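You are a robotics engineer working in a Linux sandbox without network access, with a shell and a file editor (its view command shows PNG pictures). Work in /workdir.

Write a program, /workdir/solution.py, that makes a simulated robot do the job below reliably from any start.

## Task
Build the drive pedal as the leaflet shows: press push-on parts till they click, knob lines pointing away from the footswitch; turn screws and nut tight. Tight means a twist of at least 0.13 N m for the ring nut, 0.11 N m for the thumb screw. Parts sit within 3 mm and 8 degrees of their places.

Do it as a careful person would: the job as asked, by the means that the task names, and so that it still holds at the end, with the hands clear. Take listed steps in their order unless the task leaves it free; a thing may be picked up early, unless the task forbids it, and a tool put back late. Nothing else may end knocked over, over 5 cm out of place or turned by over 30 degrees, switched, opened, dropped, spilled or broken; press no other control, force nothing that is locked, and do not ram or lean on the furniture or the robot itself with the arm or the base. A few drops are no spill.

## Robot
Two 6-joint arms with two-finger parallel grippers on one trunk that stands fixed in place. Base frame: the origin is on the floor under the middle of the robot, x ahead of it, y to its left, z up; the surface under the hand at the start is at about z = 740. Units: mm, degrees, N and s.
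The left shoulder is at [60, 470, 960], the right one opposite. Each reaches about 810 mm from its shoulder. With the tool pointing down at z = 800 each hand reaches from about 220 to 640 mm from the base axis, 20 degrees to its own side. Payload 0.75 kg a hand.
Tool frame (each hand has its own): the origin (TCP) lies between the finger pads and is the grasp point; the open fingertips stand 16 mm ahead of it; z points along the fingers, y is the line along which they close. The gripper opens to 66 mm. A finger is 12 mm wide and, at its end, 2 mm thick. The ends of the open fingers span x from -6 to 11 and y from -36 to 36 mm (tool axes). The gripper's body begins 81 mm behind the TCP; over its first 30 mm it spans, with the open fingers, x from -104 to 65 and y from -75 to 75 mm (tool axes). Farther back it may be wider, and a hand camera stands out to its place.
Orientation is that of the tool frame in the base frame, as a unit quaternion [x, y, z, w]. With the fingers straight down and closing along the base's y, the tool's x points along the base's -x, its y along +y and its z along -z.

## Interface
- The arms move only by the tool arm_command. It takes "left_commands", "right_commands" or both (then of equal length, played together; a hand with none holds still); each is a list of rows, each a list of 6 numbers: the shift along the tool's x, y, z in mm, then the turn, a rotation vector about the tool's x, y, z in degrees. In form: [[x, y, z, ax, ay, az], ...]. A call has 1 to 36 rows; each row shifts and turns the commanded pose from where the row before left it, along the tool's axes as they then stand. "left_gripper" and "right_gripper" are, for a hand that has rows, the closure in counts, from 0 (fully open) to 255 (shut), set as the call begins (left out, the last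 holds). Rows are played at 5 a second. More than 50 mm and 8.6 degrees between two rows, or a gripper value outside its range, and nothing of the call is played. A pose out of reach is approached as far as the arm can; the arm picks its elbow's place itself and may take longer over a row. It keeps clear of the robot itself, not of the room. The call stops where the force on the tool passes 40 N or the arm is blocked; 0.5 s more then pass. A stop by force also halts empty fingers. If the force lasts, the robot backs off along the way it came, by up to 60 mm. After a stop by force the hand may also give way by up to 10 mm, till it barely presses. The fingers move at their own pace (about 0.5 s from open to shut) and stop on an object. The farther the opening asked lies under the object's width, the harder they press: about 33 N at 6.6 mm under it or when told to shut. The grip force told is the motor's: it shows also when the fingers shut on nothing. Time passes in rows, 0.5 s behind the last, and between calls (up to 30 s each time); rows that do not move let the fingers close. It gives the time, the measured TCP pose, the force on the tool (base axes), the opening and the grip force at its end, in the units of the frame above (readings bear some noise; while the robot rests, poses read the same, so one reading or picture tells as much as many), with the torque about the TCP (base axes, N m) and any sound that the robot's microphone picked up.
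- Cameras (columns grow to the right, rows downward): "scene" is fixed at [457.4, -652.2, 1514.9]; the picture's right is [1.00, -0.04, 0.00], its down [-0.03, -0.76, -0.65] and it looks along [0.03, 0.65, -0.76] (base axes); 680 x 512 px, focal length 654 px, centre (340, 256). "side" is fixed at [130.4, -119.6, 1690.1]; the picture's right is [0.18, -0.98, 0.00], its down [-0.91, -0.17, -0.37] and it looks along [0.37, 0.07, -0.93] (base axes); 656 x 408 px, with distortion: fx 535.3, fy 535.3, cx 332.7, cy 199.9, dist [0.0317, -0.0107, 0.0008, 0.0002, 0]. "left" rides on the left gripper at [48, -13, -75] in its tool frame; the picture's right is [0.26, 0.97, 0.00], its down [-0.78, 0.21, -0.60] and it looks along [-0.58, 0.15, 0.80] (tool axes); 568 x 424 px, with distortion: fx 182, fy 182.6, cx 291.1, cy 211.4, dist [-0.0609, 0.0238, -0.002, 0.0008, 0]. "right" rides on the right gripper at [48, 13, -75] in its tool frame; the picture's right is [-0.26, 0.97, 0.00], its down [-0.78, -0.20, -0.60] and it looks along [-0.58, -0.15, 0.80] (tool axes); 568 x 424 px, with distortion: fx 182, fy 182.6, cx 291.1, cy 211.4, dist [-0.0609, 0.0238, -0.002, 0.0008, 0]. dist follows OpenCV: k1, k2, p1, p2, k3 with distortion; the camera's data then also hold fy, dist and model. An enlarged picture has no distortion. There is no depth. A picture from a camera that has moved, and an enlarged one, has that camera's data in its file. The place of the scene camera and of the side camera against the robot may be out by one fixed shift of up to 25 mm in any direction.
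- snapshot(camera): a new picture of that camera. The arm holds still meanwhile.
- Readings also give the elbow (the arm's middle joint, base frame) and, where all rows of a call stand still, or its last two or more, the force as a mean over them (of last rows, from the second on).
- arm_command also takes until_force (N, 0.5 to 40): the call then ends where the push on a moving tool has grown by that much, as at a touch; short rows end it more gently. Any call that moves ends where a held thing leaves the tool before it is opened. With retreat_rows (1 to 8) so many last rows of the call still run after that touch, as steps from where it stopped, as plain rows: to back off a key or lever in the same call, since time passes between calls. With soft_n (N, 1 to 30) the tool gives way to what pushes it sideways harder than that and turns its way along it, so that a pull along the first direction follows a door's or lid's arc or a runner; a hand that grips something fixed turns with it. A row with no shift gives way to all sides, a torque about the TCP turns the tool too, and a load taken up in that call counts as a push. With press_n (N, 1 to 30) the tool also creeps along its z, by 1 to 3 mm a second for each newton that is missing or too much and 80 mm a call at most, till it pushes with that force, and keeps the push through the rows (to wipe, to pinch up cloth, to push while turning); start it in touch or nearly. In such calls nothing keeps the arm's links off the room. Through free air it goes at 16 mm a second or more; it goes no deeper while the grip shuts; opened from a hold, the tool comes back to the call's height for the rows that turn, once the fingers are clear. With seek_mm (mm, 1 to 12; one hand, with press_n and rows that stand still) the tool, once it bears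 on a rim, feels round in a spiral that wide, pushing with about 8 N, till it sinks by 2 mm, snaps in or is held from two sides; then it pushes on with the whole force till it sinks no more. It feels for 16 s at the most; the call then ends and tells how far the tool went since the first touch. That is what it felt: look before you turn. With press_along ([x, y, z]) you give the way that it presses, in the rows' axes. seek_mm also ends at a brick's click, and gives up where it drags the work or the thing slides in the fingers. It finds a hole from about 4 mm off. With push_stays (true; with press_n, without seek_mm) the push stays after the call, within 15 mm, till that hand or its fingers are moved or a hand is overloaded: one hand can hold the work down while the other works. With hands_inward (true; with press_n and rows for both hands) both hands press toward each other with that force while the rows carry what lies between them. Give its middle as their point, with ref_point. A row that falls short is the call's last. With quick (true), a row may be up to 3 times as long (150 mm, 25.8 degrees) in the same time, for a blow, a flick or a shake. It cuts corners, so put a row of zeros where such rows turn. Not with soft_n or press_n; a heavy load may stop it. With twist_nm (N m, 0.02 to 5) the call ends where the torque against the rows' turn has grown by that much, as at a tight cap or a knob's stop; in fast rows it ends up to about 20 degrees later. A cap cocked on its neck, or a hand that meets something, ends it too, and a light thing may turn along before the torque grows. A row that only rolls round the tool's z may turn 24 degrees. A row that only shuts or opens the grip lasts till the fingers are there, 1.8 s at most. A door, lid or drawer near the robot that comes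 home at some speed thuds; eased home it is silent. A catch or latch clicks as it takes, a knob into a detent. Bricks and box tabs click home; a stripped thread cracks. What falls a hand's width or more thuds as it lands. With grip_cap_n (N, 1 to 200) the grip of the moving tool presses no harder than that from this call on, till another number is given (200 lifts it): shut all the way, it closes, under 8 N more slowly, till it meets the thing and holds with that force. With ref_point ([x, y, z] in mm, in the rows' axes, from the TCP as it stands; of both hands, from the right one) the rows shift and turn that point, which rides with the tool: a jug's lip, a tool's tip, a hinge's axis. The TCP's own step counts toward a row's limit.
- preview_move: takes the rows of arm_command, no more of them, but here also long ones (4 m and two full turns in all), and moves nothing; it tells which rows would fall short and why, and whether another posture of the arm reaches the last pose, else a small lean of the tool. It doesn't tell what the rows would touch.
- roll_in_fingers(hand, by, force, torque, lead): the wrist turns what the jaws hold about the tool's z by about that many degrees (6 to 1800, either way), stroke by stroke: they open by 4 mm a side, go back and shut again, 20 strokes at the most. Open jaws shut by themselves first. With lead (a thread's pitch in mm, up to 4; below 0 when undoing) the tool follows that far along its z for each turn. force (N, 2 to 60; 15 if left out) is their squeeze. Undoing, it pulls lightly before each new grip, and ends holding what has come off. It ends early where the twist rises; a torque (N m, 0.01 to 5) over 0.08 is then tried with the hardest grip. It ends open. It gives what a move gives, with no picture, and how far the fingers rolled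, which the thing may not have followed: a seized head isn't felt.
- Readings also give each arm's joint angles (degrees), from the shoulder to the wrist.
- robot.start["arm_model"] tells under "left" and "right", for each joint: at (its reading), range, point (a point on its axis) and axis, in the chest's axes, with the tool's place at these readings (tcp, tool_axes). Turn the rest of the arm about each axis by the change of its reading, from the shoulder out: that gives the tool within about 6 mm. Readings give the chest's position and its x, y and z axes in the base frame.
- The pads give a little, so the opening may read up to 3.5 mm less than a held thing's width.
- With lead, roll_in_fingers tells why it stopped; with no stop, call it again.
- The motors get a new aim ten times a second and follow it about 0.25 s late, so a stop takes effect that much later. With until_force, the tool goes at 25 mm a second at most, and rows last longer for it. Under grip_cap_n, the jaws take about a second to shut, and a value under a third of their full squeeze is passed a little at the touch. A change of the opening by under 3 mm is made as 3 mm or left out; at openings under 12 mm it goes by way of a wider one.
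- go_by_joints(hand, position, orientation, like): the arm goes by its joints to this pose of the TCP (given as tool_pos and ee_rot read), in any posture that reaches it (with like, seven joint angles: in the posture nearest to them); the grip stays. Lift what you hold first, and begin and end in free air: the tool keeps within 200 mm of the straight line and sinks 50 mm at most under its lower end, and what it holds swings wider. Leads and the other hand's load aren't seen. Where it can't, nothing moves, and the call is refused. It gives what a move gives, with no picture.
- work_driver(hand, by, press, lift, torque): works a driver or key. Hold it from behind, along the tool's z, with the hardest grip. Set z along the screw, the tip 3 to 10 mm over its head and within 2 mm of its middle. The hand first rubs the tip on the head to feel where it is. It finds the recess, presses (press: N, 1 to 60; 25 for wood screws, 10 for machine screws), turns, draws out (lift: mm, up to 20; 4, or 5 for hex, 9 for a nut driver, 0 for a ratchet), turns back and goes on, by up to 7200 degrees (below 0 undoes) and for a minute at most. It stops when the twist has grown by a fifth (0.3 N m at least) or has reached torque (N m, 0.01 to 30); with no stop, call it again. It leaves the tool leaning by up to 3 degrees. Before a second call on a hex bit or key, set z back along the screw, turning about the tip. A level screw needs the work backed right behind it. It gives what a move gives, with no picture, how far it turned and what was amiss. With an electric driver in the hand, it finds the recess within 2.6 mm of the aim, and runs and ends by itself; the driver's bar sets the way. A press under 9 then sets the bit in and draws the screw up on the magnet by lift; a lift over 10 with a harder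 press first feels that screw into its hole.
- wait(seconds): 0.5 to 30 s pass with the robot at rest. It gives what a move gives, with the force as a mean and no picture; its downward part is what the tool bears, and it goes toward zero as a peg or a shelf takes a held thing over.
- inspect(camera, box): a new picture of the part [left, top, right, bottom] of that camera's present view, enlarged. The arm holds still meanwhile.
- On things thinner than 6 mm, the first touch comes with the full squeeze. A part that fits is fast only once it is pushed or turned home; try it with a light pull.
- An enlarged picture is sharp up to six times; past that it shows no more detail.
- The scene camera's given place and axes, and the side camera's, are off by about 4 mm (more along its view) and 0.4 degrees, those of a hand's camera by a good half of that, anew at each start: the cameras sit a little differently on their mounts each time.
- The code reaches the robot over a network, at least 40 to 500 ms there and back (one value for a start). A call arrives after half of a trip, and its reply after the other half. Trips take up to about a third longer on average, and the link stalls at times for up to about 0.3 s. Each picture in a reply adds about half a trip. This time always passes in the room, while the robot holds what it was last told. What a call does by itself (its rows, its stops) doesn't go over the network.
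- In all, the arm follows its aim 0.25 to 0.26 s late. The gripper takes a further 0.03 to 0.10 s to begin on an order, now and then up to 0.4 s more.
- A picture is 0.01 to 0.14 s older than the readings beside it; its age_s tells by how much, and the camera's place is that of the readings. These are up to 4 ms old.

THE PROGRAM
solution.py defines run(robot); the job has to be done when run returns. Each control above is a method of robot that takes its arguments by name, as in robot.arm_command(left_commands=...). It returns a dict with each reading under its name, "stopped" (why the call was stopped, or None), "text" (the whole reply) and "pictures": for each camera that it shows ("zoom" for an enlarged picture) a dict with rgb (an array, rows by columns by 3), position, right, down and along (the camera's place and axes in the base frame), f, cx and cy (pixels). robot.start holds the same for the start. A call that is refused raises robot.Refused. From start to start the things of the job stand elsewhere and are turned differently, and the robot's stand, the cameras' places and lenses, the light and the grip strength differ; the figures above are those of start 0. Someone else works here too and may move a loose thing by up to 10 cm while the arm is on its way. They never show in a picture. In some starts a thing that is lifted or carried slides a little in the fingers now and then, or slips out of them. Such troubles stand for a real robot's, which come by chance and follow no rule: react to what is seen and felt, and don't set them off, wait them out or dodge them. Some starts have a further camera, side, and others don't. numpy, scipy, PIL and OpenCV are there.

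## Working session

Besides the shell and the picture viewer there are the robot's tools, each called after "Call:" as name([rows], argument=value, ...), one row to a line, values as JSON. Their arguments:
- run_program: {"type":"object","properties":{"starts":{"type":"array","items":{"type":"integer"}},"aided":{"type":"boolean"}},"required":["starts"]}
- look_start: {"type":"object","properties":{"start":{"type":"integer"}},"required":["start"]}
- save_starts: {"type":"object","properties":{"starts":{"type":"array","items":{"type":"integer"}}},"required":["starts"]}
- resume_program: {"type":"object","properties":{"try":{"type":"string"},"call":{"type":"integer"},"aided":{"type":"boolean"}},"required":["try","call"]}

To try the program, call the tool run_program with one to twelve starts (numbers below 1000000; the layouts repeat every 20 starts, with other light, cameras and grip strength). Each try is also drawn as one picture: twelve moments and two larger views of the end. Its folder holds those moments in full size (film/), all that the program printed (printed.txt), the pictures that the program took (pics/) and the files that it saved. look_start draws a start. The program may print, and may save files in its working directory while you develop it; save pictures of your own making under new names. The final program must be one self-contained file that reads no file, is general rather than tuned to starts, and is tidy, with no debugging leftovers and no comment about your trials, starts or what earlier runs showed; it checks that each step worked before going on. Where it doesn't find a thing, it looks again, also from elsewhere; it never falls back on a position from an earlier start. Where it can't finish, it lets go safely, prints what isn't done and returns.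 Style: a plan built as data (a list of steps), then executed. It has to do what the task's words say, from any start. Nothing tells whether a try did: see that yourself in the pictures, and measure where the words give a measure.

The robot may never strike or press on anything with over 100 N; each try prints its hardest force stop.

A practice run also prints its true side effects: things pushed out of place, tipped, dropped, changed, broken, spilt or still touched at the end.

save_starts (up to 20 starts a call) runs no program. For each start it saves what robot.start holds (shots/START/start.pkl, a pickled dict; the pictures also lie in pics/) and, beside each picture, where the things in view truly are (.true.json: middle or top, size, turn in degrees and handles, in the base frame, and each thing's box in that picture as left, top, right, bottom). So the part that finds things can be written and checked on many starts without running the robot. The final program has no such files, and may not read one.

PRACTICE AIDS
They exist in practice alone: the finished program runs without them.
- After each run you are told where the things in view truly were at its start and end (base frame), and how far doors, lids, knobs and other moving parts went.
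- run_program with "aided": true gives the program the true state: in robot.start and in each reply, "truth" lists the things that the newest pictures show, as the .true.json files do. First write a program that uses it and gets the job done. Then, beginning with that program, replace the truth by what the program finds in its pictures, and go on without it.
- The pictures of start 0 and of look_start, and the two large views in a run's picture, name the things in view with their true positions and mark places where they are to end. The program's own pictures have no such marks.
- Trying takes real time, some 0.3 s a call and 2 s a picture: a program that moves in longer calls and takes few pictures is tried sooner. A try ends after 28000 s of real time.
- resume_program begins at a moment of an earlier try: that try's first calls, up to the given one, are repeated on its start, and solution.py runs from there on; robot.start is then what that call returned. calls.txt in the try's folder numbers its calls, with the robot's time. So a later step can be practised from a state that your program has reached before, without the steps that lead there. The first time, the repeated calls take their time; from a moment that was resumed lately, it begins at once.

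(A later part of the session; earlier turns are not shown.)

```bash
cd /workdir; cat dev/build.py
```

```text
from mat import *  # DEV


# ---------------------------------------------------------------- fitting the parts

Seat = collections.namedtuple('Seat', 'name base place entries fixing')
EXP = {}  # DEV
PITCH, TIGHT = 1.0, {'screw': 0.11, 'nut': 0.13}


def base_of(world, seat):
    return world.plate if seat.base == 'plate' else parts_of(world, seat.base)[0]


def seat_pose(world, seat):
    return base_of(world, seat).pose @ frame(seat.place)


def misfit(part, seat):
    """By how much a part is beside its seat and over it, and by how many degrees it is turned from it."""
    local = inverse(seat_pose(part.world, seat)) @ part.pose
    spins = part.kind.round and part.name not in KEYED_GRIPS
    return norm(local[:2, 3]), local[2, 3], angle_between(local[:3, 2], EZ) if spins else norm(turn_vector(local[:3, :3]))


def sits(part, seat):
    """Whether a part lies in its seat, or has at least entered it, if it is one to be pushed or turned home."""
    beside, over, turned = misfit(part, seat)
    say('sits', part.name, beside, over, turned, part.fast)  # DEV
    if seat.fixing is None:
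        return beside < 1.8 and abs(over) < 2 and turned < max(4, 190 / part.shape.reach)
    return beside < 4 and -3.5 < over < seat.entries[-1] - 0.8 and turned < (25 if part.fast else 6 if part.name in KEYED_GRIPS else 15)


def occupant(world, seat):
    """The part that is in a seat, if any."""
    for part in parts_of(world, seat.name):
        if not part.seat and norm(misfit(part, seat)[:2]) < 15 and sits(part, seat):
            part.seat, part.fast = seat, seat.fixing is None
        if part.seat == seat:
            return part
    return None


def push_home(arm, goal):
    """Pushes ever harder, till a click has been heard."""
    with contextlib.suppress(Trouble):
        for force in range(4, 38, 3):
            if arm.world.clicked or arm.force > 36 or arm.pose[2, 3] - goal[2, 3] < -2.5:
                return
            arm.press(shifted(goal, -EZ), force, 2)
            say('push', force, difference(arm.pose, goal), devlog.force(arm))  # DEV


def set_line(arm, base, place):
    """Lowers the held knob most of the way, and turns it on its shaft till its line points as it should."""
    sink(arm, plumb(arm, holding_at(arm, base.pose @ place, 4)))
    for _ in range(4):
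        check_hold(arm)
        amiss = heading((inverse(base.pose @ place) @ arm.held.pose)[:3, 0])
        say('amiss', amiss)  # DEV
        if abs(amiss) < 2.5 or arm.world.clicked:
            return
        arm.go(holding_at(arm, arm.held.pose @ frame(rotation=rz(-amiss))), 5)
    raise Trouble('the line of the knob cannot be set')


def insert(world, seat):
    """Fetches a part, and leaves it in its seat."""
    loose = [part for part in world.parts if part.name == seat.name and not part.seat]
    arm = fetch(max(loose, key=lambda part: 3 * part.known + part.pose[2, 2]), seat_pose(world, seat))
    part, base, move = arm.held, base_of(world, seat), carry(arm, seat.entries[0] + 13, seat.name in KEYED_GRIPS)
    place = frame(seat.place, rz(heading((inverse(base.pose) @ move.end)[:3, 0])))
    if part.name in KEYED_GRIPS and not part.lined:
        raise Trouble(f'the line of the {part.name} does not show')
    world.clicked = False
    for entry in seat.entries:
        enter(arm, base, place, entry)
    try:
        if part.name in KEYED_GRIPS:
            set_line(arm, base, place)
        goal = plumb(arm, holding_at(arm, base.pose @ place))
        sink(arm, goal)
        if seat.fixing == 'click':
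            push_home(arm, goal)
    finally:
        arm.relax()
        arm.held = None
        clicked = seat.fixing == 'click' and world.clicked
        part.put(base, base.pose @ place if clicked else shifted(part.pose, max(-misfit(part, seat)[1], 0) * EZ), [1, 2])
        part.seat, part.fast = seat, seat.fixing is None or clicked
        say('down', misfit(part, seat))  # DEV
        let_go(arm, move.grip.width + 2 * move.last_play)
        part.fast = seat.fixing is None or clicked and world.clicked
        shaken(arm)
    return arm


def press_top(part):
    """Presses on a part with shut fingers till it clicks."""
    world, top = part.world, part.shape.high[2]
    options = all_round(grips(top * EZ, 'y', 0, (0, 10, 20), (0,)), 30)
    stations = [Station(arm, part, [part.pose], options=options) for arm in world.arms]
    move = cheapest(map(plan_move, stations, stations))
    if move is NO_MOVE:
        raise Trouble(f'the {part.name} cannot be pressed')
    arm = move.arm
    make_room(arm)
    travel(arm, shifted(part.pose @ move.grip.pose, HOVER * EZ), 0)
    observe(world, look_at(arm, part), part)
    world.clicked = False
    arm.go(shifted(part.pose @ move.grip.pose, 2 * EZ), 7, within=0.9)
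    push_home(arm, plumb(arm, shifted(part.pose @ move.grip.pose, -misfit(part, part.seat)[1] * EZ)))
    firmly = arm.force > 30
    arm.relax()
    arm.go(shifted(arm.pose, HOVER * EZ), 6)
    shaken(arm)
    part.loosen([0.1, 0.1, 2, 0.5, 0.5, 0])
    part.fast = world.clicked or firmly and observe(world, look_at(arm, part), part) and misfit(part, part.seat)[1] < 1.3
    return arm


def plan_strokes(part, options, longest):
    """The arm, the grip, and the seat's spins in steps of 3 degrees, for a stroke of so many steps or as many as there is room for."""
    seat, spins, best = seat_pose(part.world, part.seat), np.arange(0, 360, 3), (-np.inf, None)
    for arm in part.world.arms:
        station = Station(arm, part, [seat @ frame(rotation=rz(-spin)) for spin in spins], options=options)
        for grip, costs in zip(options, station.costs):
            hands = station.poses @ grip.pose
            free = [np.isfinite(cost) and hand_clearance(arm, hand, grip.width + 4, [part], False, 2) > 0.8 for hand, cost in zip(hands, costs)]
            for first in range(len(spins)):
                run = list(itertools.takewhile(free.__getitem__, np.arange(first, first + longest + 1) % len(spins)))
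                if len(run) > 6 and np.abs(np.diff(arm.postures(hands[run]), axis=0)).max() < 12:
                    plan = len(run) - grip.cost - costs[run].max(), arm, grip, -spins[first] - 3.0 * np.arange(len(run))
                    best = max(best, plan, key=lambda plan: plan[0])
    if best[1] is None:
        raise Trouble(f'there is no room to turn the {part.name}')
    return best[1:]


def stroke_poses(part, grip, spins):
    seat = seat_pose(part.world, part.seat)
    axis = shifted(seat, (part.pose - seat)[:3, 3] * (1, 1, 0))
    return np.array([axis @ frame(PITCH * (spin - spins[0]) / 360 * EZ, rz(spin)) @ grip.pose for spin in spins])


@contextlib.contextmanager
def fingers_round(part, options, longest):
    """Has the open fingers round a screw or a nut, at the start of a stroke, and takes them away afterwards."""
    arm, grip, spins = plan_strokes(part, options, longest)
    say('strokes', arm.side, grip.pose[:3, 2], grip.cost, spins[0], spins[-1])  # DEV
    make_room(arm)
    travel(arm, shifted(stroke_poses(part, grip, spins)[0], HOVER * EZ), grip.width + 6)
    observe(part.world, look_at(arm, part), part)
    reach_for(arm, stroke_poses(part, grip, spins)[0], grip.width + 6, part)
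    try:
        yield arm, grip, spins
    finally:
        arm.relax()
        let_go(arm, grip.width + 6)
        shaken(arm)


def stroke(arm, part, grip, spins, stops=1):
    """Shuts the fingers, turns them, opens them and turns them back; gives the twist at so many stops on the way forth."""
    hands, twists = stroke_poses(part, grip, spins), []
    arm.settle(hands[0], 1.0, tries=2)
    for aims in np.array_split([arm.aim] + arm.aims_along(arm.postures(hands[1:]), -2 * EZ)[0][:-2], stops):
        arm.play(list(aims), 0)
        twists.append(-arm.twist)
    say('stroke', 'twist', ' '.join(f'{100 * t:.0f}' for t in twists), 'gap', arm.gap, difference(arm.pose, hands[-1]), devlog.force(arm))  # DEV
    if abs(arm.gap - grip.width + 1) > 2:
        raise Trouble(f'the fingers have lost the {part.name}')
    arm.follow(list(arm.postures(hands[-2::-1])), grip.width + 6)
    return twists


def run_down(part):
    """Turns a screw or a nut in long strokes till it resists, or must be home by the count of its turns."""
    with fingers_round(part, RUNNING_GRIPS[part.name], 32) as (arm, grip, spins):
        spins = np.linspace(spins[0], spins[-1], math.ceil((spins[0] - spins[-1]) / 8.2) + 1)
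        advance, twists = PITCH * (spins[0] - spins[-1]) / 360, []
        for count in range(math.ceil((max(misfit(part, part.seat)[1], 0) + 1.8) / advance)):
            twists += stroke(arm, part, grip, spins)
            over = misfit(part, part.seat)[1]
            if over < 2 and count > 3 and np.mean(twists[-4:]) > max(TIGHT[part.name], np.median(twists) + 0.07):
                return
            part.loosen([0.02, 0.02, 0.7 * advance, 0.1, 0.1, 0])
            part.local = shifted(part.local, -np.clip(over, 0, advance) * EZ)
            if count % 4 == 0:
                shaken(arm)
                observe(part.world, look_at(arm, part), part)
                say('  seen', np.array(misfit(part, part.seat)), EXP['truth'](part))  # DEV


def turn_tight(part):
    """Runs a screw or a nut down, then tightens it in slow strokes, in which the highest twist is measured."""
    run_down(part)
    with fingers_round(part, TIGHTENING_GRIPS[part.name], 13) as (arm, grip, spins):
        peaks = []
        while len(peaks) < 2 or len(peaks) < 5 and min(peaks[-2:]) < TIGHT[part.name] + 0.08:
            peaks.append(np.convolve(stroke(arm, part, grip, spins, len(spins)), np.ones(3) / 3, 'valid').max())
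        say('peaks', part.name, np.array(peaks))  # DEV
        part.fast = np.mean(peaks[-2:]) > TIGHT[part.name] + 0.03
    part.loosen([0.2, 0.2, 2, 1, 1, 0])


def confirm(part, arm=None):
    """Makes sure by sight that a part is in its seat; if not, it counts as loose again."""
    world, seat, fast = part.world, part.seat, part.fast
    if arm and observe(world, look_at(arm, part), part) and sits(part, seat):
        return
    found = locate(world, part)
    part.fast = fast
    if not (found and sits(part, seat)):
        part.seat, part.fast = None, False
        raise Trouble(f'the {part.name} is not in its place')
    if not part.seat:
        part.put(base_of(world, seat), part.pose, [0.3, 1])
        part.seat = seat


def fit_part(world, seat):
    """Puts a part into its seat and makes it fast there, after any earlier part that is found to be lacking."""
    for earlier in SEATS[:SEATS.index(seat)]:
        if earlier in EXP.get('skip', ()): continue  # DEV
        if not occupant(world, earlier):
            fit_part(world, earlier)
    arm = None if occupant(world, seat) else insert(world, seat)
    part = occupant(world, seat)
    confirm(part, arm)
    if not part.fast:
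        confirm(part, {'click': press_top, 'thread': turn_tight}[seat.fixing](part))
    _, over, turned = misfit(part, seat)
    if not part.fast or over > (3.2 if seat.fixing == 'click' else 2):
        part.fast = False
        raise Trouble(f'the {part.name} is not home')
    if part.name in KEYED_GRIPS and turned > 8:
        print(f'The {part.name} at {seat.place[:2]} is on, but its line points amiss.')


SEATS = [Seat('battery', 'plate', (-63, 0, 7), (13, 4.5), None),
         Seat('board', 'plate', (15, 0, 13), (8,), None),
         *[Seat('transistor', 'board', (-1, y, 7), (4.6,), 'click') for y in (0, 18, -18)],
         Seat('lamp', 'board', (-26, 0, 7), (4.6,), 'click'),
         Seat('yellow capacitor', 'board', (-26, -18, 7), (4.6,), 'click'),
         Seat('blue capacitor', 'board', (-26, 18, 7), (4.6,), 'click'),
         Seat('shell', 'plate', (0, 0, 7), (23, 15), None),
         *[Seat('screw', 'plate', (x, 0, 9.5), (7.9,), 'thread') for x in (90, -90)],
         Seat('washer', 'board', (-49, 0, 28), (20.8, 9.5), None),
         Seat('nut', 'board', (-49, 0, 31), (17.8, 8), 'thread'),
         Seat('cap', 'board', (-49, 0, 42), (6.8,), 'click'),
         *[Seat('knob', 'board', (x, y, 29), (11.8,), 'click') for x, y in POTS]]


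# ---------------------------------------------------------------- carrying out the plan

def recover(world):
    """Frees the hands after a step went wrong, and makes sure of the mat."""
    for arm in world.arms:
        arm.trim /= 2
        arm.joints.loosen([0.1])
        shaken(arm)
        if arm.held and arm.gap < arm.move.grip.width / 2:
            arm.held.lay(shifted(arm.held.pose, (MAT_TOP + 5 - arm.held.middle[2]) * EZ))
            arm.held.known, arm.held = False, None
        elif arm.held:
            put_aside(arm)
        if arm.astray:
            arm.regain()
        retire(arm)
        arm.grip(FULL_OPENING)
    if world.mat.misses >= 2:
        measure_mat(world)
    for board in parts_of(world, 'board'):
        if board.seat and board.misses >= 2 and not any(shell.seat for shell in parts_of(world, 'shell')):
            confirm(board)


Step = collections.namedtuple('Step', 'title action details')


def fitting(seats, verb='fit'):
    return [Step(f'{verb} the {seat.name} at {seat.place[:2]} on the {seat.base}', fit_part, (seat,)) for seat in seats]


PLAN = [Step('find the parts', get_bearings, ()),
        Step('draw the mat near', move_mat, (near_place, PULLING_GRIPS, (30,))),
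        *fitting(SEATS[:8]),
        *fitting(SEATS[:2], 'check'),
        *fitting(SEATS[8:10]),
        Step('make room for the near screw', move_mat, (work_place, PUSHING_GRIPS, (20, 25))),
        *fitting(SEATS[10:]),
        Step('put the mat back', move_mat, (home_place, PUSHING_GRIPS, (8, 15, 30)))]
CLEAR_HANDS = Step('take the hands away', recover, ())


def carry_out(world, step):
    """Tries a step several times; gives what went wrong last if it cannot be done."""
    for attempt in range(8):
        try:
            if attempt:
                recover(world)
            step.action(world, *step.details)
            return None
        except (Trouble, world.arms[0].robot.Refused) as trouble:
            reason = trouble
            say('TROUBLE', trouble)  # DEV
            devlog.trouble()  # DEV
            if attempt == EXP.get('attempts', 8) - 1: break  # DEV
    return reason


def run(robot):
    world = make_world(robot)
    for done, step in enumerate(PLAN):
        trouble = carry_out(world, step)
        if trouble:
            print(f'Giving up: {trouble}. Not done: ' + '; '.join(step.title for step in PLAN[done:]))
            if 0 < done < len(PLAN) - 1:
                carry_out(world, CLEAR_HANDS) or carry_out(world, PLAN[-1])
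            break
    else:
        print('The pedal is built.')
    carry_out(world, CLEAR_HANDS)
```

```bash
cd /workdir; sed -n 1,260p dev/grasp.py
```

```text
from search import *  # DEV
import devlog  # DEV


# ---------------------------------------------------------------- choosing grips

HOVER = 22.0
PROBES = [radius * along(angle) for radius, angles in ((0, (0, 0)), (0.6, (0, 120, 240)), (1.1, (60, 180, 300)), (1.8, range(30, 360, 60)))
          for angle in angles]
Grip = collections.namedtuple('Grip', 'pose width cost')
Move = collections.namedtuple('Move', 'cost arm grip start end first_play last_play')
NO_MOVE = Move(np.inf, *[None] * 6)


def grips(centre, closing, width, pitches, depths, asides=(0,), cost=0.0):
    """Grips that close along an axis of the part, as the hand's pose in the part's frame."""
    base = {'x': rz(90), 'y': np.eye(3), 'z': rx(90)}[closing]
    return [Grip(frame(centre + (base @ ry(180 - pitch)) @ (aside, 0, depth), base @ ry(180 - pitch) @ rz(flip)), width,
                 cost + 0.25 * (max(depths) - depth) + 0.15 * abs(aside))
            for pitch in pitches for flip in (0, 180) for depth in depths for aside in asides]


def round_grips(height, width, low, high, depths=(0, 1, 2, 3.3)):
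    """Grips across a round part, and along it, which serve to move it out of a tight place."""
    return (grips(height * EZ, 'y', width, range(0, 181, 10), depths, (0, -2, 2))
            + grips((low + high) / 2 * EZ, 'z', high - low, (0,), (0.3, 1.5, 3), (0, -2.5, 2.5, -4.5, 4.5), 1.5))


def all_round(options, step, centre=(0, 0, 0)):
    """These grips from all sides of an upright axis."""
    return [grip._replace(pose=frame(centre, rz(way)) @ grip.pose) for way in range(0, 360, step) for grip in options]


AROUND = range(-180, 180, 10)
GRIPS = {
    'battery': (grips((0, 1, 11), 'x', 26, range(-60, 61, 10), (1, 2.5, 4))
                + grips((0, 0, 8.5), 'y', 48, AROUND, (0, 3), cost=2) + grips((0, 0, 8.5), 'x', 26, AROUND, (0,), cost=2)),
    'board': (grips((-8, 0, 1), 'y', 50, range(-50, 51, 10), (2, 4), (0, -12, 12))
              + all_round(grips(16 * EZ, 'y', 18, range(0, 51, 10), (5,), cost=2), 30, (-49, 0, 0))),
    'shell': grips((0, 0, 22), 'y', 58, range(-50, 51, 10), (6, 10)),
    'transistor': round_grips(6, 9, -4.6, 11.9),
    'lamp': round_grips(8, 8, -4.6, 23),
    'yellow capacitor': round_grips(7, 10, -4.6, 15),
    'blue capacitor': round_grips(7, 10, -4.6, 15),
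    'screw': round_grips(7, 16, -8, 12),
    'washer': grips(1.5 * EZ, 'y', 22, range(0, 51, 10), (0.5, 1.5, 2.5)),
    'nut': round_grips(4.5, 19, 0, 8),
    'cap': round_grips(5, 22, 0, 11),
    'knob': round_grips(10, 18, 0, 17, (0, 2, 4, 6))}
RUNNING_GRIPS = {'screw': grips(9.5 * EZ, 'y', 16, (10, 15, 20, 25, 30), (1.5,), (3,)),
                 'nut': grips(4.5 * EZ, 'y', 19, (0, 10), (1.5,))}
TIGHTENING_GRIPS = {'screw': grips(9.5 * EZ, 'y', 16, (15, 20, 25), (1.5,)) + grips(9.5 * EZ, 'y', 16, (15, 20, 25), (1.5,), (2,), 3),
                    'nut': RUNNING_GRIPS['nut']}
KEYED_GRIPS = {'knob': all_round(grips(10 * EZ, 'y', 18, (0, 10, 20), (0, 3)), 15)}


def twins(kind, pose):
    """The poses that are the same as this one for a round part; the first has its y level."""
    if not kind.round:
        return pose[None]
    level = heading(pose[2, :2]) if abs(pose[2, 2]) < 0.98 else 0
    return np.array([pose @ frame(rotation=rz(level + spin)) for spin in range(0, 360, 15)])


def strain(arm, hands):
    """How awkward these hand poses are, more so near a grip that failed; infinite if they or their hovers are out of reach."""
    q, over = arm.postures(hands), arm.postures(hands + np.outer(np.r_[HOVER * EZ, 0], (0, 0, 0, 1)))
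    lean, margin = np.arccos(-hands[..., 2, 2].clip(-1, 1)) / DEG, np.minimum(leeway(q), leeway(over) + 2)
    cost = (lean / 35) ** 2 + 8 * hands[..., 2, 1] ** 2 + np.maximum(14 - margin, 0) / 5 + np.maximum(55 - q[..., 2], 0) / 12
    for failed in arm.failures:
        cost += 4 * (np.abs((hands - failed) * (20, 20, 20, 1)).max((-2, -1)) < 5)
    return np.where((margin > 1) & (lean < 63) & (np.abs(q - over).max(-1) < 25), cost, np.inf)


def tightness(arm, part, pose, grip):
    """The cost of the lack of room for the fingers and of a free view, and the play to leave the fingers on each side."""
    def room(play, rise):
        return hand_clearance(arm, shifted(pose @ grip.pose, rise * EZ), min(grip.width + 2 * play, FULL_OPENING), [part], False, 2.0)

    closed = room(0, 0)
    for play in (3.5, 2.5, 1.7) if closed > -0.5 else ():
        least = min(closed, *[room(play, rise) for rise in (0, 4, 10, 20)])
        if least > min(closed - 0.01, 1.0) or play < 2 and least > -0.95:
            hidden = hidden_share(arm, shifted(pose @ grip.pose, 4 * EZ), apply(pose, grip.pose[:3, 3]) + 6 * EZ, 5, [part])
            brushing = max(0.3 - closed, -0.2 - least, 0)
            return 1.5 * max(1.2 - least, 0) + 25 * brushing + 0.5 * (3.5 - play) + 3 * hidden, play
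    return np.inf, 0


class Station:
    """What it costs an arm to have each grip on a part at one of some poses. The fingers' room is checked as needed."""

    def __init__(self, arm, part, poses, extras=0.0, options=None):
        self.arm, self.part, self.choices = arm, part, {}
        self.options = options or GRIPS[part.name]
        self.poses = np.vstack([[pose] if options else twins(part.kind, pose) for pose in poses])
        hands = self.poses[None] @ np.array([grip.pose for grip in self.options])[:, None]
        widths = np.array([grip.width for grip in self.options])[:, None]
        tips = hands[..., 2, 3] - 5 * np.abs(hands[..., 2, 0]) - (widths / 2 + 1.3) * np.abs(hands[..., 2, 1])
        floors = np.where(self.poses[:, 2, 3] + (self.poses[:, 2, :3] @ skin_of(part.shape, 6).T).min(1) > MAT_TOP - 2, MAT_TOP, TABLE)
        usable = (hands[..., 2, 2] < -0.45) & (np.abs(hands[..., 2, 1]) < 0.6) & (tips > floors - 0.3)
        self.costs = np.full(usable.shape, np.inf)
        self.costs[usable] = strain(arm, hands[usable])
        self.costs += np.repeat(np.broadcast_to(extras, len(poses)), len(self.poses) // len(poses))
        self.hoped, self.sure = self.costs.min(1), np.full(len(self.options), np.inf)

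    def check(self, g):
        """Counts in the room for the cheapest use of this grip that has not been checked yet."""
        k = self.costs[g].argmin()
        extra, play = tightness(self.arm, self.part, self.poses[k], self.options[g])
        if self.costs[g, k] + extra < self.sure[g]:
            self.sure[g], self.choices[g] = self.costs[g, k] + extra, (self.poses[k], play)
        self.costs[g, k] = np.inf
        self.hoped[g] = min(self.costs[g].min(), self.sure[g])


def plan_move(start, end, limit=np.inf):
    """About the cheapest grip with which the part can be taken at one station and left at the other."""
    own = np.array([grip.cost for grip in start.options])
    for count in range(9000):
        hoped, sure = own + start.hoped + end.hoped, own + start.sure + end.sure
        g = hoped.argmin()
        if not hoped[g] < min(limit, sure.min() - 0.05 - count / 400):
            break
        (start if start.sure[g] - start.hoped[g] > end.sure[g] - end.hoped[g] else end).check(g)
    g = sure.argmin()
    if not sure[g] < limit:
        return NO_MOVE
    (first, first_play), (last, last_play) = start.choices[g], end.choices[g]
    return Move(sure[g], start.arm, start.options[g], first, last, first_play, last_play)


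def cheapest(moves):
    return min([NO_MOVE, *moves], key=lambda move: move.cost)


def resting_at(part, point):
    """The poses in which a part may be left at that place, with their costs: lying, standing, or else as it is held."""
    kind = part.kind
    lying = resting((90,), 30) if kind.round and kind.name != 'washer' else []
    standing = [] if kind.wires else [np.eye(3)] if kind.round else headings(30)
    rests = [(rest, kind.skin, 0) for rest in standing + lying]
    for arm in part.world.arms:
        if arm.held is part:
            skin = apply(inverse(part.local), hand_skin(arm, arm.gap)) - kind.shape.middle
            rests += [(rz(way) @ aligning(arm.pose[:3, 2], -EZ) @ part.pose[:3, :3], skin, 6) for way in range(0, 360, 30)]
    return [(frame(point - (rest[2] @ skin.T).min() * EZ - rest @ kind.shape.middle, rest), cost) for rest, skin, cost in rests]


def rests_freely(part, pose):
    """Whether the part would touch nothing there, and be borne by the table or by the mat alone."""
    world, skin = part.world, apply(pose, skin_of(part.shape, 3))
    beyond = np.abs(apply(inverse(world.mat.pose), skin)[:, :2]) - world.mat.shape.high[:2]
    borne = skin[:, 2].min() < MAT_TOP - 2 or beyond.max() < 0
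    return borne and clearance(world, skin + 3.5 * EZ, [part], 3) > 2.8


def free_rests(part, points, count):
    """Poses for a part to be left in, with their costs, at the roomiest of the points, which have costs of their own."""
    world, rests, chosen = part.world, [], []
    others = [body for body in (world.mat, world.plate, *world.parts) if body.known and body is not part]
    skin = np.vstack([apply(body.pose, skin_of(body.shape, 6)) for body in others])
    costs = []
    for point, cost in points:
        gaps = np.linalg.norm((skin - point)[:, :2], axis=1) - 0.3 * (skin[:, 2] - point[2] - 12).clip(0)
        room = gaps[skin[:, 2] > point[2] + 2].min() - part.shape.reach
        costs.append(cost + max(30 - room, 0) / 6 if room > 3 - 0.7 * part.shape.reach else np.inf)
    for k in np.argsort(costs)[:min(np.isfinite(costs).sum(), 60)]:
        if len(chosen) < count and all(norm(points[k][0] - other) > 45 for other in chosen):
            free = [(pose, costs[k] + cost) for pose, cost in resting_at(part, points[k][0]) if rests_freely(part, pose)]
            rests, chosen = rests + free, chosen + [points[k][0]] * bool(free)
    return rests


def mat_points(world, reach):
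    """Places on the mat for a part of that size, in the mat's frame."""
    edge = world.mat.shape.high[:2] - max(0.5 * reach, 15)
    return grid(np.linspace(-edge[0], edge[0], 17), np.linspace(-edge[1], edge[1], 41), [0])


def stopovers(part, count):
    """Poses in which a part can be left and taken anew: so many places each behind the mat, on it, and between the arms."""
    world = part.world
    behind = [(point, norm(point - (560, -280, TABLE)) / 150) for point in grid(range(540, 630, 20), range(-410, 160, 20), [TABLE])]
    on = [(point, abs(point[1]) / 100 + max(point[0] - 330, 0) / 100) for point in apply(world.mat.pose, mat_points(world, part.shape.reach))]
    middle = [(point, abs(point[1]) / 100 + point[0] / 230) for point in grid(range(230, 600, 15), range(-120, 121, 20), [TABLE])]
    return [rest for points in (behind, on, middle) for rest in free_rests(part, points, count)]


def free_holes(part):
    """Poses in which a lying part with a shank or with legs can be stood in its rack."""
    poses = [part.world.mat.pose @ frame(hole) for hole in part.kind.seats if part.kind.wires and part.pose[2, 2] < 0.9]
    others = [other for other in part.world.parts if other.known and other is not part]
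    return [pose for pose in poses if all(norm(other.middle - pose[:3, 3]) > 20 for other in others)][:2]


def route(part, seat, content):
    """The next move that takes a part towards its seat, and whether it gets there."""
    arms, options, holes = part.world.arms, KEYED_GRIPS.get(part.name), free_holes(part)

    def onward(pose, ends, limit=np.inf):
        return cheapest(plan_move(Station(end.arm, part, [pose], 0, options), end, limit) for end in ends)

    direct = onward(part.pose, [Station(arm, part, [seat], 0, options) for arm in arms])
    say('direct', part.name, direct.cost)  # DEV
    if direct.cost < content:
        return direct, True
    starts = [Station(arm, part, [part.pose]) for arm in arms]
    goals = [Station(arm, part, [seat, *holes], [0] + [5] * len(holes), options) for arm in arms]
    starts, first = [start for start in starts if plan_move(start, start) is not NO_MOVE], NO_MOVE
    for count in (1, 4) if starts else ():
        poses, extras = [], []
        for pose, cost in stopovers(part, count) + [(hole, 1) for hole in holes]:
            hopeless = 20 + angle_between(pose[:3, 2], EZ) / 20 + norm(pose[:3, 3] - seat[:3, 3]) / 100
            hopeless += 20 * (np.abs(apply(pose, part.kind.ends) - apply(part.pose, part.kind.ends)).max() < 20)
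            limit = min([*extras, 12]) + 3 * count - cost
            poses.append(pose), extras.append(cost + min(onward(pose, goals, limit).cost, hopeless))
        first = cheapest([first, *[plan_move(start, Station(start.arm, part, poses, extras)) for start in starts if poses]])
        say('by stopover', count, first.cost)  # DEV
        if min(first.cost, direct.cost) < 20:
            break
    return (direct, True) if direct.cost < first.cost + 1 else (first, False)


# ---------------------------------------------------------------- taking and leaving

def look_at(arm, part):
    return arm.look(part.middle, part.shape.reach + 12)


def carried(part, before):
    """The motion that has taken the part from that pose to its present one, without a round part's spin."""
    if not part.kind.round:
        return part.pose @ inverse(before)
    turning = aligning(before[:3, 2], part.pose[:3, 2])
    return frame(part.middle - turning @ apply(before, part.shape.middle), turning)


def reach_for(arm, goal, opening, part):
    """Lowers the open hand to a grip on a part; where things stand close, it passes them a little to one side."""
    def room(shift):
        return min(hand_clearance(arm, shifted(goal, shift + rise * EZ), opening, [part], False, 3.0) for rise in (2, 6, 10, 15))

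    side = unit(np.cross(goal[:3, 1], EZ))
    shift = max((0 * side, 2.5 * side, -2.5 * side), key=lambda shift: room(shift) - 0.3 * norm(shift))
    arm.failures.append(goal)
    arm.go(shifted(goal, shift + min(arm.pose[2, 3] - goal[2, 3], HOVER) * EZ), 7, within=1.3)
    if shift.any():
        arm.go(shifted(goal, shift + EZ), 5)
    arm.go(goal, 5, within=0.9)
    say('at grip', difference(arm.pose, goal), shift)  # DEV
    if norm(arm.pose[:3, 3] - goal[:3, 3]) > 3:
        let_go(arm, opening)
        raise Trouble('the fingers met something')
    arm.failures.pop()


def take(part, move):
    """Picks a part up, and sees how it sits in the fingers."""
    arm, grip, before = move.arm, move.grip, part.pose
```

```bash
cd /workdir; sed -n 260,505p dev/grasp.py
```

```text
    arm, grip, before = move.arm, move.grip, part.pose
    opening = grip.width + 2 * move.first_play
    say('take', part.name, arm.side, 'cost', move.cost, 'z', grip.pose[:3, 2], (move.start @ grip.pose)[:3, 2], grip.pose[:3, 3], part.middle)  # DEV
    make_room(arm)
    travel(arm, shifted(move.start @ grip.pose, HOVER * EZ), opening)
    part.loosen([0.3, 0.6])
    if observe(arm.world, look_at(arm, part), part) is False or angle_between(before[:3, 2], part.pose[:3, 2]) > 15:
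        raise Trouble(f'the {part.name} is not where it was')
    start = carried(part, before) @ move.start
    reach_for(arm, start @ grip.pose, opening, part)
    local = inverse(arm.pose) @ start
    gap = arm.grip(0)
    say('gap', gap, grip.width)  # DEV
    if not grip.width - 4 < gap < grip.width + 2:
        arm.failures.append(arm.pose)
        let_go(arm, opening)
        part.known = False
        raise Trouble(f'the fingers did not get the {part.name}')
    square = aligning(local[:3, :3] @ grip.pose[:3, 1], EY)
    inner = apply(local, grip.pose[:3, 3])
    part.attach(arm.hand, frame(inner * (1, 0, 1), square) @ shifted(local, -inner), [0.7, 0.15, 0.5, 0.7, 3, 0.7])
    arm.held, arm.move, part.seat = part, move._replace(start=start), None
    arm.go(shifted(arm.pose, HOVER * EZ), 7)
    check_hold(arm)


def slipped_pose(arm, view, share):
    """The pose to which the held part has slid or swung between the fingers, if one explains the view much better."""
    part, pivot, axes = arm.held, arm.pose[:3, 3], block_diag(arm.pose[:3, :3], arm.pose[:3, :3])
    cover, veils = axes @ np.diag(np.square([2.5, 0.5, 2.5, 2, 10, 2])) @ axes.T, arm.world.veils(view, part)

    def shown(pose):
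        return len(view.outline(part.shape, pose, veils)[0])

    best = 1.5 * max(share - 0.25, 0) * shown(part.pose), None
    for swing, slide in itertools.product((0,) if part.big else range(-60, 61, 15), (0, 5)):
        pose = shifted(arm.pose @ frame(rotation=ry(swing)) @ part.local, -slide * EZ)
        if shown(pose) >= 20:
            step, _, (matched,) = fit_outlines(view, [(part.shape, pose, pivot, veils)], cover)
            pose = nudged(pose, step, pivot)
            if matched > max(0.52, share + 0.22):
                best = max(best, ((matched - 0.25) * shown(pose), pose), key=lambda slip: slip[0])
    return best[1]


def check_hold(arm):
    """Measures the held part again, unless something hides it."""
    part, world, view = arm.held, arm.world, look_at(arm, arm.held)
    before = part.local  # DEV
    part.loosen([0.2, 0.05, 0.2, 0.2, 0.7, 0.2])
    share = register(world, view, part).get(part, 1)
    pose = slipped_pose(arm, view, share) if share < 0.55 else None
    if pose is not None:
        part.put(arm.hand, pose, [1, 0.3, 1, 1, 4, 1])
        say('slip search', share)  # DEV
        share = register(world, view, part).get(part, 1)
    if share < 0.33 or arm.gap < arm.move.grip.width - 4:
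        raise Trouble(f'the {part.name} has slipped')
    read_line(view, part)
    say('in hand', difference(part.local, before))  # DEV


def holding_at(arm, pose, rise=0.0):
    """The hand's pose that has the held part so far over that pose."""
    return shifted(pose, rise * EZ) @ inverse(arm.held.local)


def choose_end(arm, poses, extras=0.0):
    """Plans the rest of the move anew, for the way in which the part sits in the fingers now."""
    station = Station(arm, arm.held, poses, extras, [arm.move.grip._replace(pose=inverse(arm.held.local))])
    move = plan_move(station, station)
    say('new end', move.cost)  # DEV
    if move is NO_MOVE:
        raise Trouble(f'the {arm.held.name} sits badly in the fingers')
    arm.move = move


def has_slipped(arm, slide, swing):
    """Whether the held part is off the planned grip by more than so many mm or degrees."""
    slip = difference(arm.held.local, inverse(arm.move.grip.pose))
    return norm(slip[:3]) > slide or norm(slip[3:]) > swing


def carry(arm, rise, keyed=False):
    """Takes the held part to at least so far over the end of its move; gives the move, which a slip may have changed."""
    for arrived in (False, True, True, True):
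        if has_slipped(arm, 3.5, 10):
            choose_end(arm, [arm.move.end] if keyed else twins(arm.held.kind, arm.move.end))
        elif arrived:
            return arm.move
        hovers = [holding_at(arm, arm.move.end, rise + more) for more in (0, 6, 12)]
        travel(arm, max(hovers, key=lambda hover: hand_clearance(arm, hover, arm.gap, limit=4) + min(leeway(arm.postures(hover)), 0)))
        check_hold(arm)
    raise Trouble(f'the {arm.held.name} keeps slipping')


def let_go(arm, opening):
    """Opens the fingers and lifts the hand."""
    part, arm.held = arm.held, None
    if part:
        part.lay(part.pose, (1.5, 4))
    arm.grip(opening)
    arm.go(shifted(arm.pose, HOVER * EZ), 6)


def plumb(arm, goal):
    """The hand's pose straight under it, at the height of the goal."""
    return shifted(arm.pose, (goal - arm.pose)[2, 3] * EZ)


def line_up(arm, base, place, rise):
    """Brings the held part to rest so far over its place on the base, as seen from close by."""
    foot, goal = apply(arm.held.local, (0, 0, min(arm.held.shape.low[2], 0))), holding_at(arm, base.pose @ place, rise)
    if (arm.pose - goal)[2, 3] > 8:
        arm.settle(shifted(goal, (arm.pose - goal)[2, 3] * EZ), 1.3, tries=2)
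    for within in (0.45, 0.55, 0.7):
        arm.go(holding_at(arm, base.pose @ place, rise), 5, within=within, pivot=foot)
        check_hold(arm)
        if has_slipped(arm, 9, 16):
            raise Trouble(f'the {arm.held.name} has slipped')
        say('lined up', difference(arm.held.pose, shifted(base.pose @ place, rise * EZ)))  # DEV
        if norm((apply(arm.pose, foot) - apply(holding_at(arm, base.pose @ place, rise), foot)) * (1, 1, 0.4)) < within + 0.1:
            return


def shaken(arm):
    """Allows for what a push may have shifted."""
    arm.hand.loosen([0.3, 0.08])
    arm.world.mat.loosen([0.8, 0.8, 0, 0, 0, 0.2])
    arm.world.plate.loosen([0.4, 0.4, 0, 0, 0, 0.2])


def enter(arm, base, place, entry):
    """Gets the held part past a rim at that height over its place, trying places around if it lands on the rim."""
    drift = np.zeros(3)
    for probe in PROBES:
        line_up(arm, base, shifted(place, probe - 0.5 * drift @ base.pose[:3, :3]), entry + 1.5)
        goal = plumb(arm, holding_at(arm, base.pose @ place))
        for force, step in ((0, 3), (2, 1.5)):
            height = arm.press(goal, force, step)
            say('enter', entry, height, difference(arm.pose, goal), devlog.force(arm))  # DEV
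        drift = (arm.pose - goal)[:3, 3] * (1, 1, 0)
        if height < entry - (2.3 if arm.held.name == 'knob' else 1.4) and norm(drift) < 3.5 or arm.world.clicked:
            return
        drift = drift.clip(-2, 2)
        arm.relax()
        arm.go(shifted(arm.pose, 2 * EZ), 3)
        shaken(arm)
    raise Trouble(f'the {arm.held.name} does not go in')


def sink(arm, goal, force=3):
    """Lowers the hand till it is at the goal or gets no further; gives the height that is left."""
    height = arm.pose[2, 3] - goal[2, 3]
    while True:
        last, height = height, arm.press(goal, force, 4)
        say('sink', force, height, difference(arm.pose, goal), devlog.force(arm))  # DEV
        if height < 0.5 or last - height < 1:
            return height


def set_down(arm):
    """Leaves the held part at the end of its move: on a flat place, or standing in a hole of its rack."""
    move, part, mat = carry(arm, HOVER), arm.held, arm.world.mat
    place = inverse(mat.pose) @ move.end
    if part.kind.wires and place[2, 2] > 0.9:
        place[:3, 3] = min(part.kind.seats, key=lambda hole: norm(hole - place[:3, 3]))
        enter(arm, mat, place, -part.shape.low[2])
        sink(arm, plumb(arm, holding_at(arm, mat.pose @ place)))
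        arm.relax()
    else:
        arm.go(holding_at(arm, move.end, -0.3), 6)
    say('set down', difference(arm.held.pose, move.end))  # DEV
    let_go(arm, move.grip.width + 2 * move.last_play)


def pin_down(part):
    """Makes sure of where a loose part is, and searches for it if it has gone; gives the part."""
    world = part.world
    for _ in range(3):
        if part.known and locate(world, part):
            return part
        search(world, part.kind)
        part = parts_of(world, part.name)[-1]
    raise Trouble(f'the {part.name} cannot be made out')


def park(part, goal):
    """Puts a part on the mat, if possible upright, where it will be easy to take later. False if no grip serves."""
    world, moves = part.world, []
    places = mat_points(world, part.shape.reach)
    later = (np.linalg.norm(apply(goal, places) - SHOULDERS['right'], axis=1) - 560).clip(0) / 30
    for arm in world.arms:
        points = apply(world.mat.pose, places)
        now = (np.linalg.norm((points - arm.shoulder)[:, :2], axis=1) - 540).clip(0) / 25
        rests = free_rests(part, list(zip(points, now + later)), 2)
        extras = [cost + angle_between(pose[:3, 2], EZ) / 20 + abs(heading(pose[:3, 0])) / 90 * (not part.kind.round) for pose, cost in rests]
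        if rests:
            moves.append(plan_move(Station(arm, part, [part.pose]), Station(arm, part, [pose for pose, _ in rests], extras)))
    move = cheapest(moves)
    if move is not NO_MOVE:
        take(part, move)
        set_down(move.arm)
    return move is not NO_MOVE


def put_aside(arm):
    """Leaves the held part at a free place, in whatever way it sits in the fingers."""
    choose_end(arm, *zip(*[(twin, cost) for pose, cost in stopovers(arm.held, 3) for twin in twins(arm.held.kind, pose)]))
    travel(arm, holding_at(arm, arm.move.end, HOVER))
    arm.go(holding_at(arm, arm.move.end, 1), 5)
    let_go(arm, arm.move.grip.width + 2 * arm.move.last_play)


def dislodge(part):
    """Puts a part aside by any grip, even one so askew that the fingers turn it as they shut. False if there is none."""
    skews = np.array([0, 15, -15, 30, -30] if part.kind.round and abs(part.pose[2, 2]) < 0.5 else [0])
    poses = [frame(part.middle - rz(skew) @ part.middle, rz(skew)) @ part.pose for skew in skews]
    stations = [Station(arm, part, poses, np.abs(skews) / 10) for arm in part.world.arms]
    move = cheapest(map(plan_move, stations, stations))
    if move is not NO_MOVE:
        take(part, move._replace(first_play=move.first_play + angle_between(move.start[:3, 2], part.pose[:3, 2]) / 12))
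        put_aside(move.arm)
    return move is not NO_MOVE


def free_up(part):
    """Moves away the nearest loose part that may keep the fingers from this one. False if there is none."""
    gaps = {other: other.shape.clearance(apply(inverse(other.pose) @ part.pose, skin_of(part.shape, 3)), 20)
            for other in part.world.parts if other.known and not other.seat and other is not part}
    return any(gaps[other] < 18 and park(pin_down(other), part.world.mat.pose) for other in sorted(gaps, key=gaps.get))


def fetch(part, seat):
    """Takes a part in a grip that suits its seat, setting it down on the way if it needs another; gives the arm."""
    for content in (7, 7, 10, 14, 30):
        part = pin_down(part)
        move, final = route(part, seat, content)
        if move is not NO_MOVE:
            take(part, move)
            if final:
                return move.arm
            set_down(move.arm)
        elif not (dislodge(part) or free_up(part)):
            raise Trouble(f'the {part.name} cannot be gripped where it lies')
    raise Trouble(f'the {part.name} cannot be turned the right way')
```

```bash
cd /workdir; cat dev/find.py
```

```text
from motion import *  # DEV


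# ---------------------------------------------------------------- telling the parts in a picture

def resting(tilts, step=15):
    """Orientations of a round part, by the tilts of its axis."""
    return [rz(way) @ ry(tilt) for tilt in tilts for way in range(0, 360, step if tilt % 180 else 360)]


def headings(step, *tilts):
    return [rz(way) @ tilt for tilt in (np.eye(3), *tilts) for way in range(0, 360, step)]


# Tests on the logarithms of red and of blue against green, and on the brightness against the whole picture.
COLOURS = {
    'blue': lambda red, blue, light: (blue > 0.26) & (blue - red > 0.48),
    'red': lambda red, blue, light: red > 0.75,
    'orange': lambda red, blue, light: (red > 0.25) & (red < 1.2),
    'yellow': lambda red, blue, light: blue < -0.9,
    'brass': lambda red, blue, light: (blue < -0.45) & (blue > -1.1) & (red < 0.4),
    'black': lambda red, blue, light: (light < 0.55) & (abs(blue) < 0.4) & (abs(red) < 0.45),
    'grey': lambda red, blue, light: (light > 0.5) & (abs(blue) < 0.3) & (abs(red) < 0.25),
    'white': lambda red, blue, light: (light > 1.0) & (abs(blue) < 0.3) & (abs(red) < 0.25),
    'any': lambda red, blue, light: light > 0}


class Kind:
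    """A sort of part: its shape, its colour, its ways to lie, its seats on the mat and what marks its foot."""

    def __init__(self, name, shape, colour, share, rests, count=1, seats=(), wires=False, hole=0.0, band=False):
        self.name, self.shape, self.colour, self.share = name, shape, COLOURS[colour], share
        self.rests, self.count, self.seats, self.wires, self.hole = np.array(rests), count, seats, wires, hole
        self.round, self.skin = not len(shape.blocks), shape.skin(shape.reach / 5) - shape.middle
        self.ends = np.array([shape.low, shape.high]) * (EZ if self.round else 1)
        self.weight, self.marked = 0.8 if colour == 'grey' else 1.0, wires or hole > 0 or band


SLIM, STOUT = resting((90, 65, 115, 180)), resting((0, 90)) + resting((35, 62), 30)
KINDS = {kind.name: kind for kind in (
    Kind('plate', plate_shape(), 'any', 0, [rz(way) for way in range(-24, 25, 4)], 0),
    Kind('shell', shell_shape(), 'orange', 0.5, headings(5)),
    Kind('board', board_shape(), 'any', 0, headings(8, rx(14), rx(-14), ry(8), ry(-8))),
    Kind('battery', battery_shape(), 'blue', 0.25, headings(10, rx(13), rx(-13), ry(16), ry(-16), ry(36), ry(-36), ry(90)), band=True),
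    Kind('transistor', transistor_shape(), 'grey', 0.55, SLIM, 3, RACK_HOLES, wires=True),
    Kind('lamp', lamp_shape(), 'red', 0.45, SLIM, 1, RACK_HOLES, wires=True),
    Kind('yellow capacitor', capacitor_shape(), 'yellow', 0.15, SLIM, 1, RACK_HOLES, wires=True),
    Kind('blue capacitor', capacitor_shape(), 'blue', 0.15, SLIM, 1, RACK_HOLES, wires=True),
    Kind('screw', screw_shape(), 'brass', 0.45, SLIM, 2, SCREW_HOLES, wires=True),
    Kind('washer', washer_shape(), 'white', 0.45, resting((0,)) + resting((25, 50), 30), 1, PEGS),
    Kind('nut', nut_shape(), 'grey', 0.35, STOUT, 1, PEGS),
    Kind('cap', cap_shape(), 'black', 0.45, STOUT, hole=4.3),
    Kind('knob', knob_shape(), 'white', 0.5, STOUT, 3, hole=3.4))}
SMALL = [kind for kind in KINDS.values() if kind.shape.reach < 40]
DISC = np.array([(r * math.cos(2.4 * k), r * math.sin(2.4 * k)) for k, r in enumerate(np.sqrt((np.arange(300) + 0.5) / 300))])


def coloured(view, kind, rgb):
    """Which of these values from the view have the kind's colour."""
    red, green, blue = np.moveaxis(rgb + 4.0, -1, 0)
    return kind.colour(np.log(red / green), np.log(blue / green), (red + green + blue) / 3 / view.brightness)


def colour_share(view, kind, pixels):
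    return coloured(view, kind, view.rgb.reshape(-1, 3)[view.lookup(pixels)]).mean()


def colour_patches(view, kind, point):
    """The place, if any, at about the height of the point, that is most filled with the kind's colour."""
    shares = cv2.GaussianBlur(coloured(view, kind, view.rgb).astype(np.float32), (0, 0), 8 * view.scale(point))
    _, most, _, pixel = cv2.minMaxLoc(shares)
    return [view.on_level(pixel, point[2])] if kind.share and most > 0.45 else []


def has_colour(view, kind, points):
    """Whether the inside of this outline has the kind's colour."""
    corners = cv2.convexHull(view.project(points).astype(np.float32))[:, 0]
    middle = (corners.min(0) + corners.max(0)) / 2
    inside = middle + (corners - middle)[:, None] * np.sqrt(np.linspace(0.03, 0.88, 10))[:, None]
    return colour_share(view, kind, inside.reshape(-1, 2)) >= kind.share


def guesses(view, kind, point, radius, count=3):
    """The poses of a kind, about at the point, whose outlines best lie on edges."""
    shape, scale, ray = kind.shape, view.scale(point), unit(point - view.eye)
    middles = point + np.outer((-(kind.rests[:, 2] @ kind.skin.T).min(1) - 5) / min(ray[2], -0.3), ray)
    sketches = np.array([shape.sketch(k) for k in (-ray @ kind.rests @ VIEWPOINTS.T).argmax(1)])
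    turned = kind.rests.transpose(0, 2, 1)
    pixels, normals = view.normals((sketches[:, 0] - shape.middle) @ turned + middles[:, None], sketches[:, 1] @ turned)
    stride = max(0.4 * math.sqrt(shape.reach), 1.5 / scale)
    steps = np.arange(-int(radius / stride), int(radius / stride) + 1) * stride * scale
    shifts = grid(steps, steps).astype(np.float32)
    shifts = shifts[np.linalg.norm(shifts, axis=1) <= radius * scale]
    scores = np.array([view.edge_scores(own.astype(np.float32) + shifts[:, None], across, 0.55 * stride * scale).mean(1)
                       for own, across in zip(pixels, normals)])
    found = []
    for k in np.argsort(-scores.max(1)):
        middle = view.on_level(view.project(middles[k]) + shifts[scores[k].argmax()], middles[k, 2])
        pose = frame(middle - kind.rests[k] @ shape.middle, kind.rests[k])
        if all(np.abs(apply(pose, kind.ends) - apply(other, kind.ends)).max() > 0.3 * shape.reach for other in found):
            found.append(pose)
        if len(found) == count or scores[k].max() < 0.42:
            break
    return found


def level_at(world, x, y):
    """The height of what is known to lie under that place, the small parts left out."""
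    return max(TABLE, *[body.pose[2, 3] + body.shape.top_at(*apply(inverse(body.pose), (x, y, body.pose[2, 3]))[:2])
                        for body in world.solids() if body.shape.reach > 40 and body.pose[2, 2] > 0.9])


def ground_at(world, view, pixel, height):
    """Where something so high above its support is, if it is seen at that pixel."""
    for z in np.arange(TABLE + 66, TABLE - 3, -3):
        level = level_at(world, *view.on_level(pixel, z + height)[:2])
        if level > z - 1.5:
            return view.on_level(pixel, (level if level < z + 4 else z) + height)


class Scene:
    """A view, set against what is known: which of its edges are explained, and what the others may be."""

    def __init__(self, world, view):
        self.world, self.view, self.veils = world, view, world.veils(view)
        self.known = np.zeros((view.height, view.width), np.uint8)
        for body in world.solids(world.room):
            self.explain(body)

    def explain(self, body):
        view = self.view
        points = view.outline(body.shape, body.pose, self.world.veils(view, body), 4000)[0]
        pixels = view.project(points).astype(np.int32)
        for (u, v), point in zip(pixels, points):
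            cv2.circle(self.known, (int(u), int(v)), int((0.6 + 0.35 * body.shape.spacing) * view.scale(point)), 1, -1)
        if len(pixels) > 2 and body.shape.reach < 40:
            cv2.fillConvexPoly(self.known, cv2.convexHull(pixels), 1)

    def spots(self, scale):
        """The places where the picture has corners that nothing known explains."""
        thin, angle = self.view.ridges()
        strange = (thin & (self.known == 0)).astype(np.float32)
        size, c, s = [cv2.GaussianBlur(strange * part, (0, 0), 5 * scale)
                      for part in (1, np.cos(2 * DEG * angle, dtype=np.float32), np.sin(2 * DEG * angle, dtype=np.float32))]
        corners = (size - np.hypot(c, s)) * scale * 2 * np.pi * 25
        rows, columns = np.nonzero((corners > 6) & (corners == cv2.dilate(corners, np.ones((int(12 * scale) | 1,) * 2))))
        spots = [ground_at(self.world, self.view, (columns[k], rows[k]), 5) for k in np.argsort(-corners[rows, columns])]
        return [spot for spot in spots if 230 < spot[0] < 800 and -520 < spot[1] < 340 and self.view.open_to(spot[None], self.veils)[0]]

    def merit(self, kind, pose):
        """How much of the unexplained picture a part at this pose accounts for, in all directions."""
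        view, shape = self.view, kind.shape
        whole = len(shape.outline(apply(inverse(pose), view.eye))[0])
        points, tangents = view.outline(shape, pose, self.veils, whole)
        if len(points) < 0.6 * whole or not has_colour(view, kind, points):
            return 0.0
        pixels, normals = view.normals(points, tangents)
        own = self.known.ravel()[view.lookup(pixels)] == 0
        if own.sum() < 0.45 * whole:
            return 0.0
        pixels, normals = pixels[own], normals[own]
        matched = match(np.zeros(len(pixels)), *view.edges_near(pixels, normals, 4), 1.0)[2]
        ways = (normals @ np.array([along(angle)[:2] for angle in range(0, 180, 15)]).T) ** 6
        weakest = (matched @ ways / (ways.sum(0) + 1)).min()
        return (0.5 * matched.mean() + 0.5 * weakest - 0.25) * (own.sum() * shape.spacing / 80) ** 0.4

    def hypotheses(self, kind, point, radius):
        """Likely poses of a kind near the point, each with its weight: in the seats on the mat, and loose."""
        view, shape = self.view, kind.shape
        middle, scale = view.project(point), view.scale(point)
        least = 0.4 * kind.share * min(1.0, (shape.high - shape.low).min() / 2 / (radius + 4)) ** 2
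        if colour_share(view, kind, middle + DISC * (radius + 4) * scale) < least:
            return
        for seat in kind.seats:
            pose = self.world.mat.pose @ frame(seat)
            if norm(view.project(apply(pose, shape.middle)) - middle) < (radius + 6) * scale:
                yield pose, 1.3
        for pose in guesses(view, kind, point, radius):
            height = -(pose[2, :3] @ kind.skin.T).min()
            place = ground_at(self.world, view, view.project(apply(pose, shape.middle)), height)
            weight = (0.6 if place[2] - height > MAT_TOP + 3 else 1.0) * (0.6 if kind.seats is PEGS else 1.0)
            pose = shifted(pose, place - apply(pose, shape.middle))
            yield pose, weight
            if kind.name == 'shell':
                yield flipped(shape, pose), weight

    def recognise(self, kinds, point, radius, wanted=()):
        """The part near the point that best explains the picture: its merit, kind and pose. None if there is none."""
        best = 0, None
        for kind in kinds:
            shape, size = kind.shape, math.sqrt(kind.shape.reach)
            cover = np.diag(np.square([0.35 * size, 0.35 * size, 2, 22 / size, 22 / size, 22 / size]))
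            for pose, weight in self.hypotheses(kind, point, radius + 0.6 * shape.reach * (shape.reach > 20)):
                pivot = apply(pose, shape.middle)
                pose = nudged(pose, fit_outlines(self.view, [(shape, pose, pivot, self.veils)], cover)[0], pivot)
                merit = self.merit(kind, pose)
                if merit > 0 and kind.marked:
                    marks = [foot_marks(self.view, self.veils, kind, end) for end in (pose, flipped(shape, pose))]
                    pose = flipped(shape, pose) if marks[1] > marks[0] and weight <= 1 else pose
                    merit += 0.15 * max(marks) * kind.wires
                merit *= weight * kind.weight
                rank = merit * (1.6 if kind in wanted else 1)
                if merit > 0.08 and rank > best[0]:
                    best = rank, (merit, kind, pose)
        return best[1]


def flipped(shape, pose):
    """The pose of a part with its body end for end."""
    if len(shape.blocks):
        return pose @ frame((*(shape.blocks[0, :2] + shape.blocks[0, 3:5]), 0), rz(180))
    return pose @ frame((0, 0, shape.rods[shape.rods[:, 2] > 3, 4].max() if shape.low[2] < 0 else shape.rods[0, 4]), rx(180))


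def foot_marks(view, veils, kind, pose):
    """From -1 to 1, how clearly the picture shows the foot's wires, hole or copper band where this pose has them."""
    shape, facing = kind.shape, angle_between(pose[:3, 2], pose[:3, 3] - view.eye)
    if not kind.round:
        points = apply(pose, grid(range(-9, 10, 3), (-19, -16, -13), [17.1]))
        points = points[view.open_to(points, veils)]
        return 1 - 2 * colour_share(view, kind, view.project(points)) if len(points) > 5 else 0.0
    if kind.wires:
        points = apply(pose, np.outer(np.linspace(-1.2, -4.4, 13), EZ))
        points = points[view.open_to(points, [*veils, (Shape().core(0, 0, shape.high[0], 0, 11), inverse(pose), 0.3)])]
        if len(points) < 5:
            return 0.0
        aside = np.outer(np.linspace(-3.2, 3.2, 33), unit(np.cross(pose[:3, 2], pose[:3, 3] - view.eye)))
        profile = view.sample(view.project(points[:, None] + aside), 0.7).mean(0)
        strength = math.sqrt(((2 * profile[3:-3] - profile[6:] - profile[:-6]) ** 2).mean()) / 5
    else:
        spokes = np.array([along(angle) for angle in range(0, 360, 12)])
        if facing > 68 or view.open_to(apply(pose, kind.hole * spokes - 0.5 * EZ), veils).mean() < 0.6:
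            return 0.0
        light = view.sample(view.project(apply(pose, spokes[:, None] * (kind.hole + np.linspace(-1.4, 1.4, 9))[:, None])), 1.0)
        strength = np.percentile((light[:, 2:] - light[:, :-2]).mean(2).max(1), 30) / 3
    return float(np.clip(math.log(max(strength, 0.01)), -1, 1))


def knob_line(view, pose):
    """The angle of the dark line on a knob's top, about its axis; None where it does not show."""
    angles = np.arange(360)
    spokes = np.array([along(angle) for angle in angles])[:, None] * np.linspace(2.5, 7, 10)[:, None]
    light = view.sample(view.project(apply(pose, spokes + 17 * EZ)), 1.0).mean(2)
    dark = (np.median(light) - light.mean(1)).clip(0)
    near = np.abs(wrap(angles - dark.argmax())) < 35
    if dark.max() < 0.25 * np.median(light) or dark[~near].max() > 0.6 * dark.max():
        return None
    return dark.argmax() + np.average(wrap(angles - dark.argmax())[near], weights=(dark[near] - 0.3 * dark.max()).clip(0))
```

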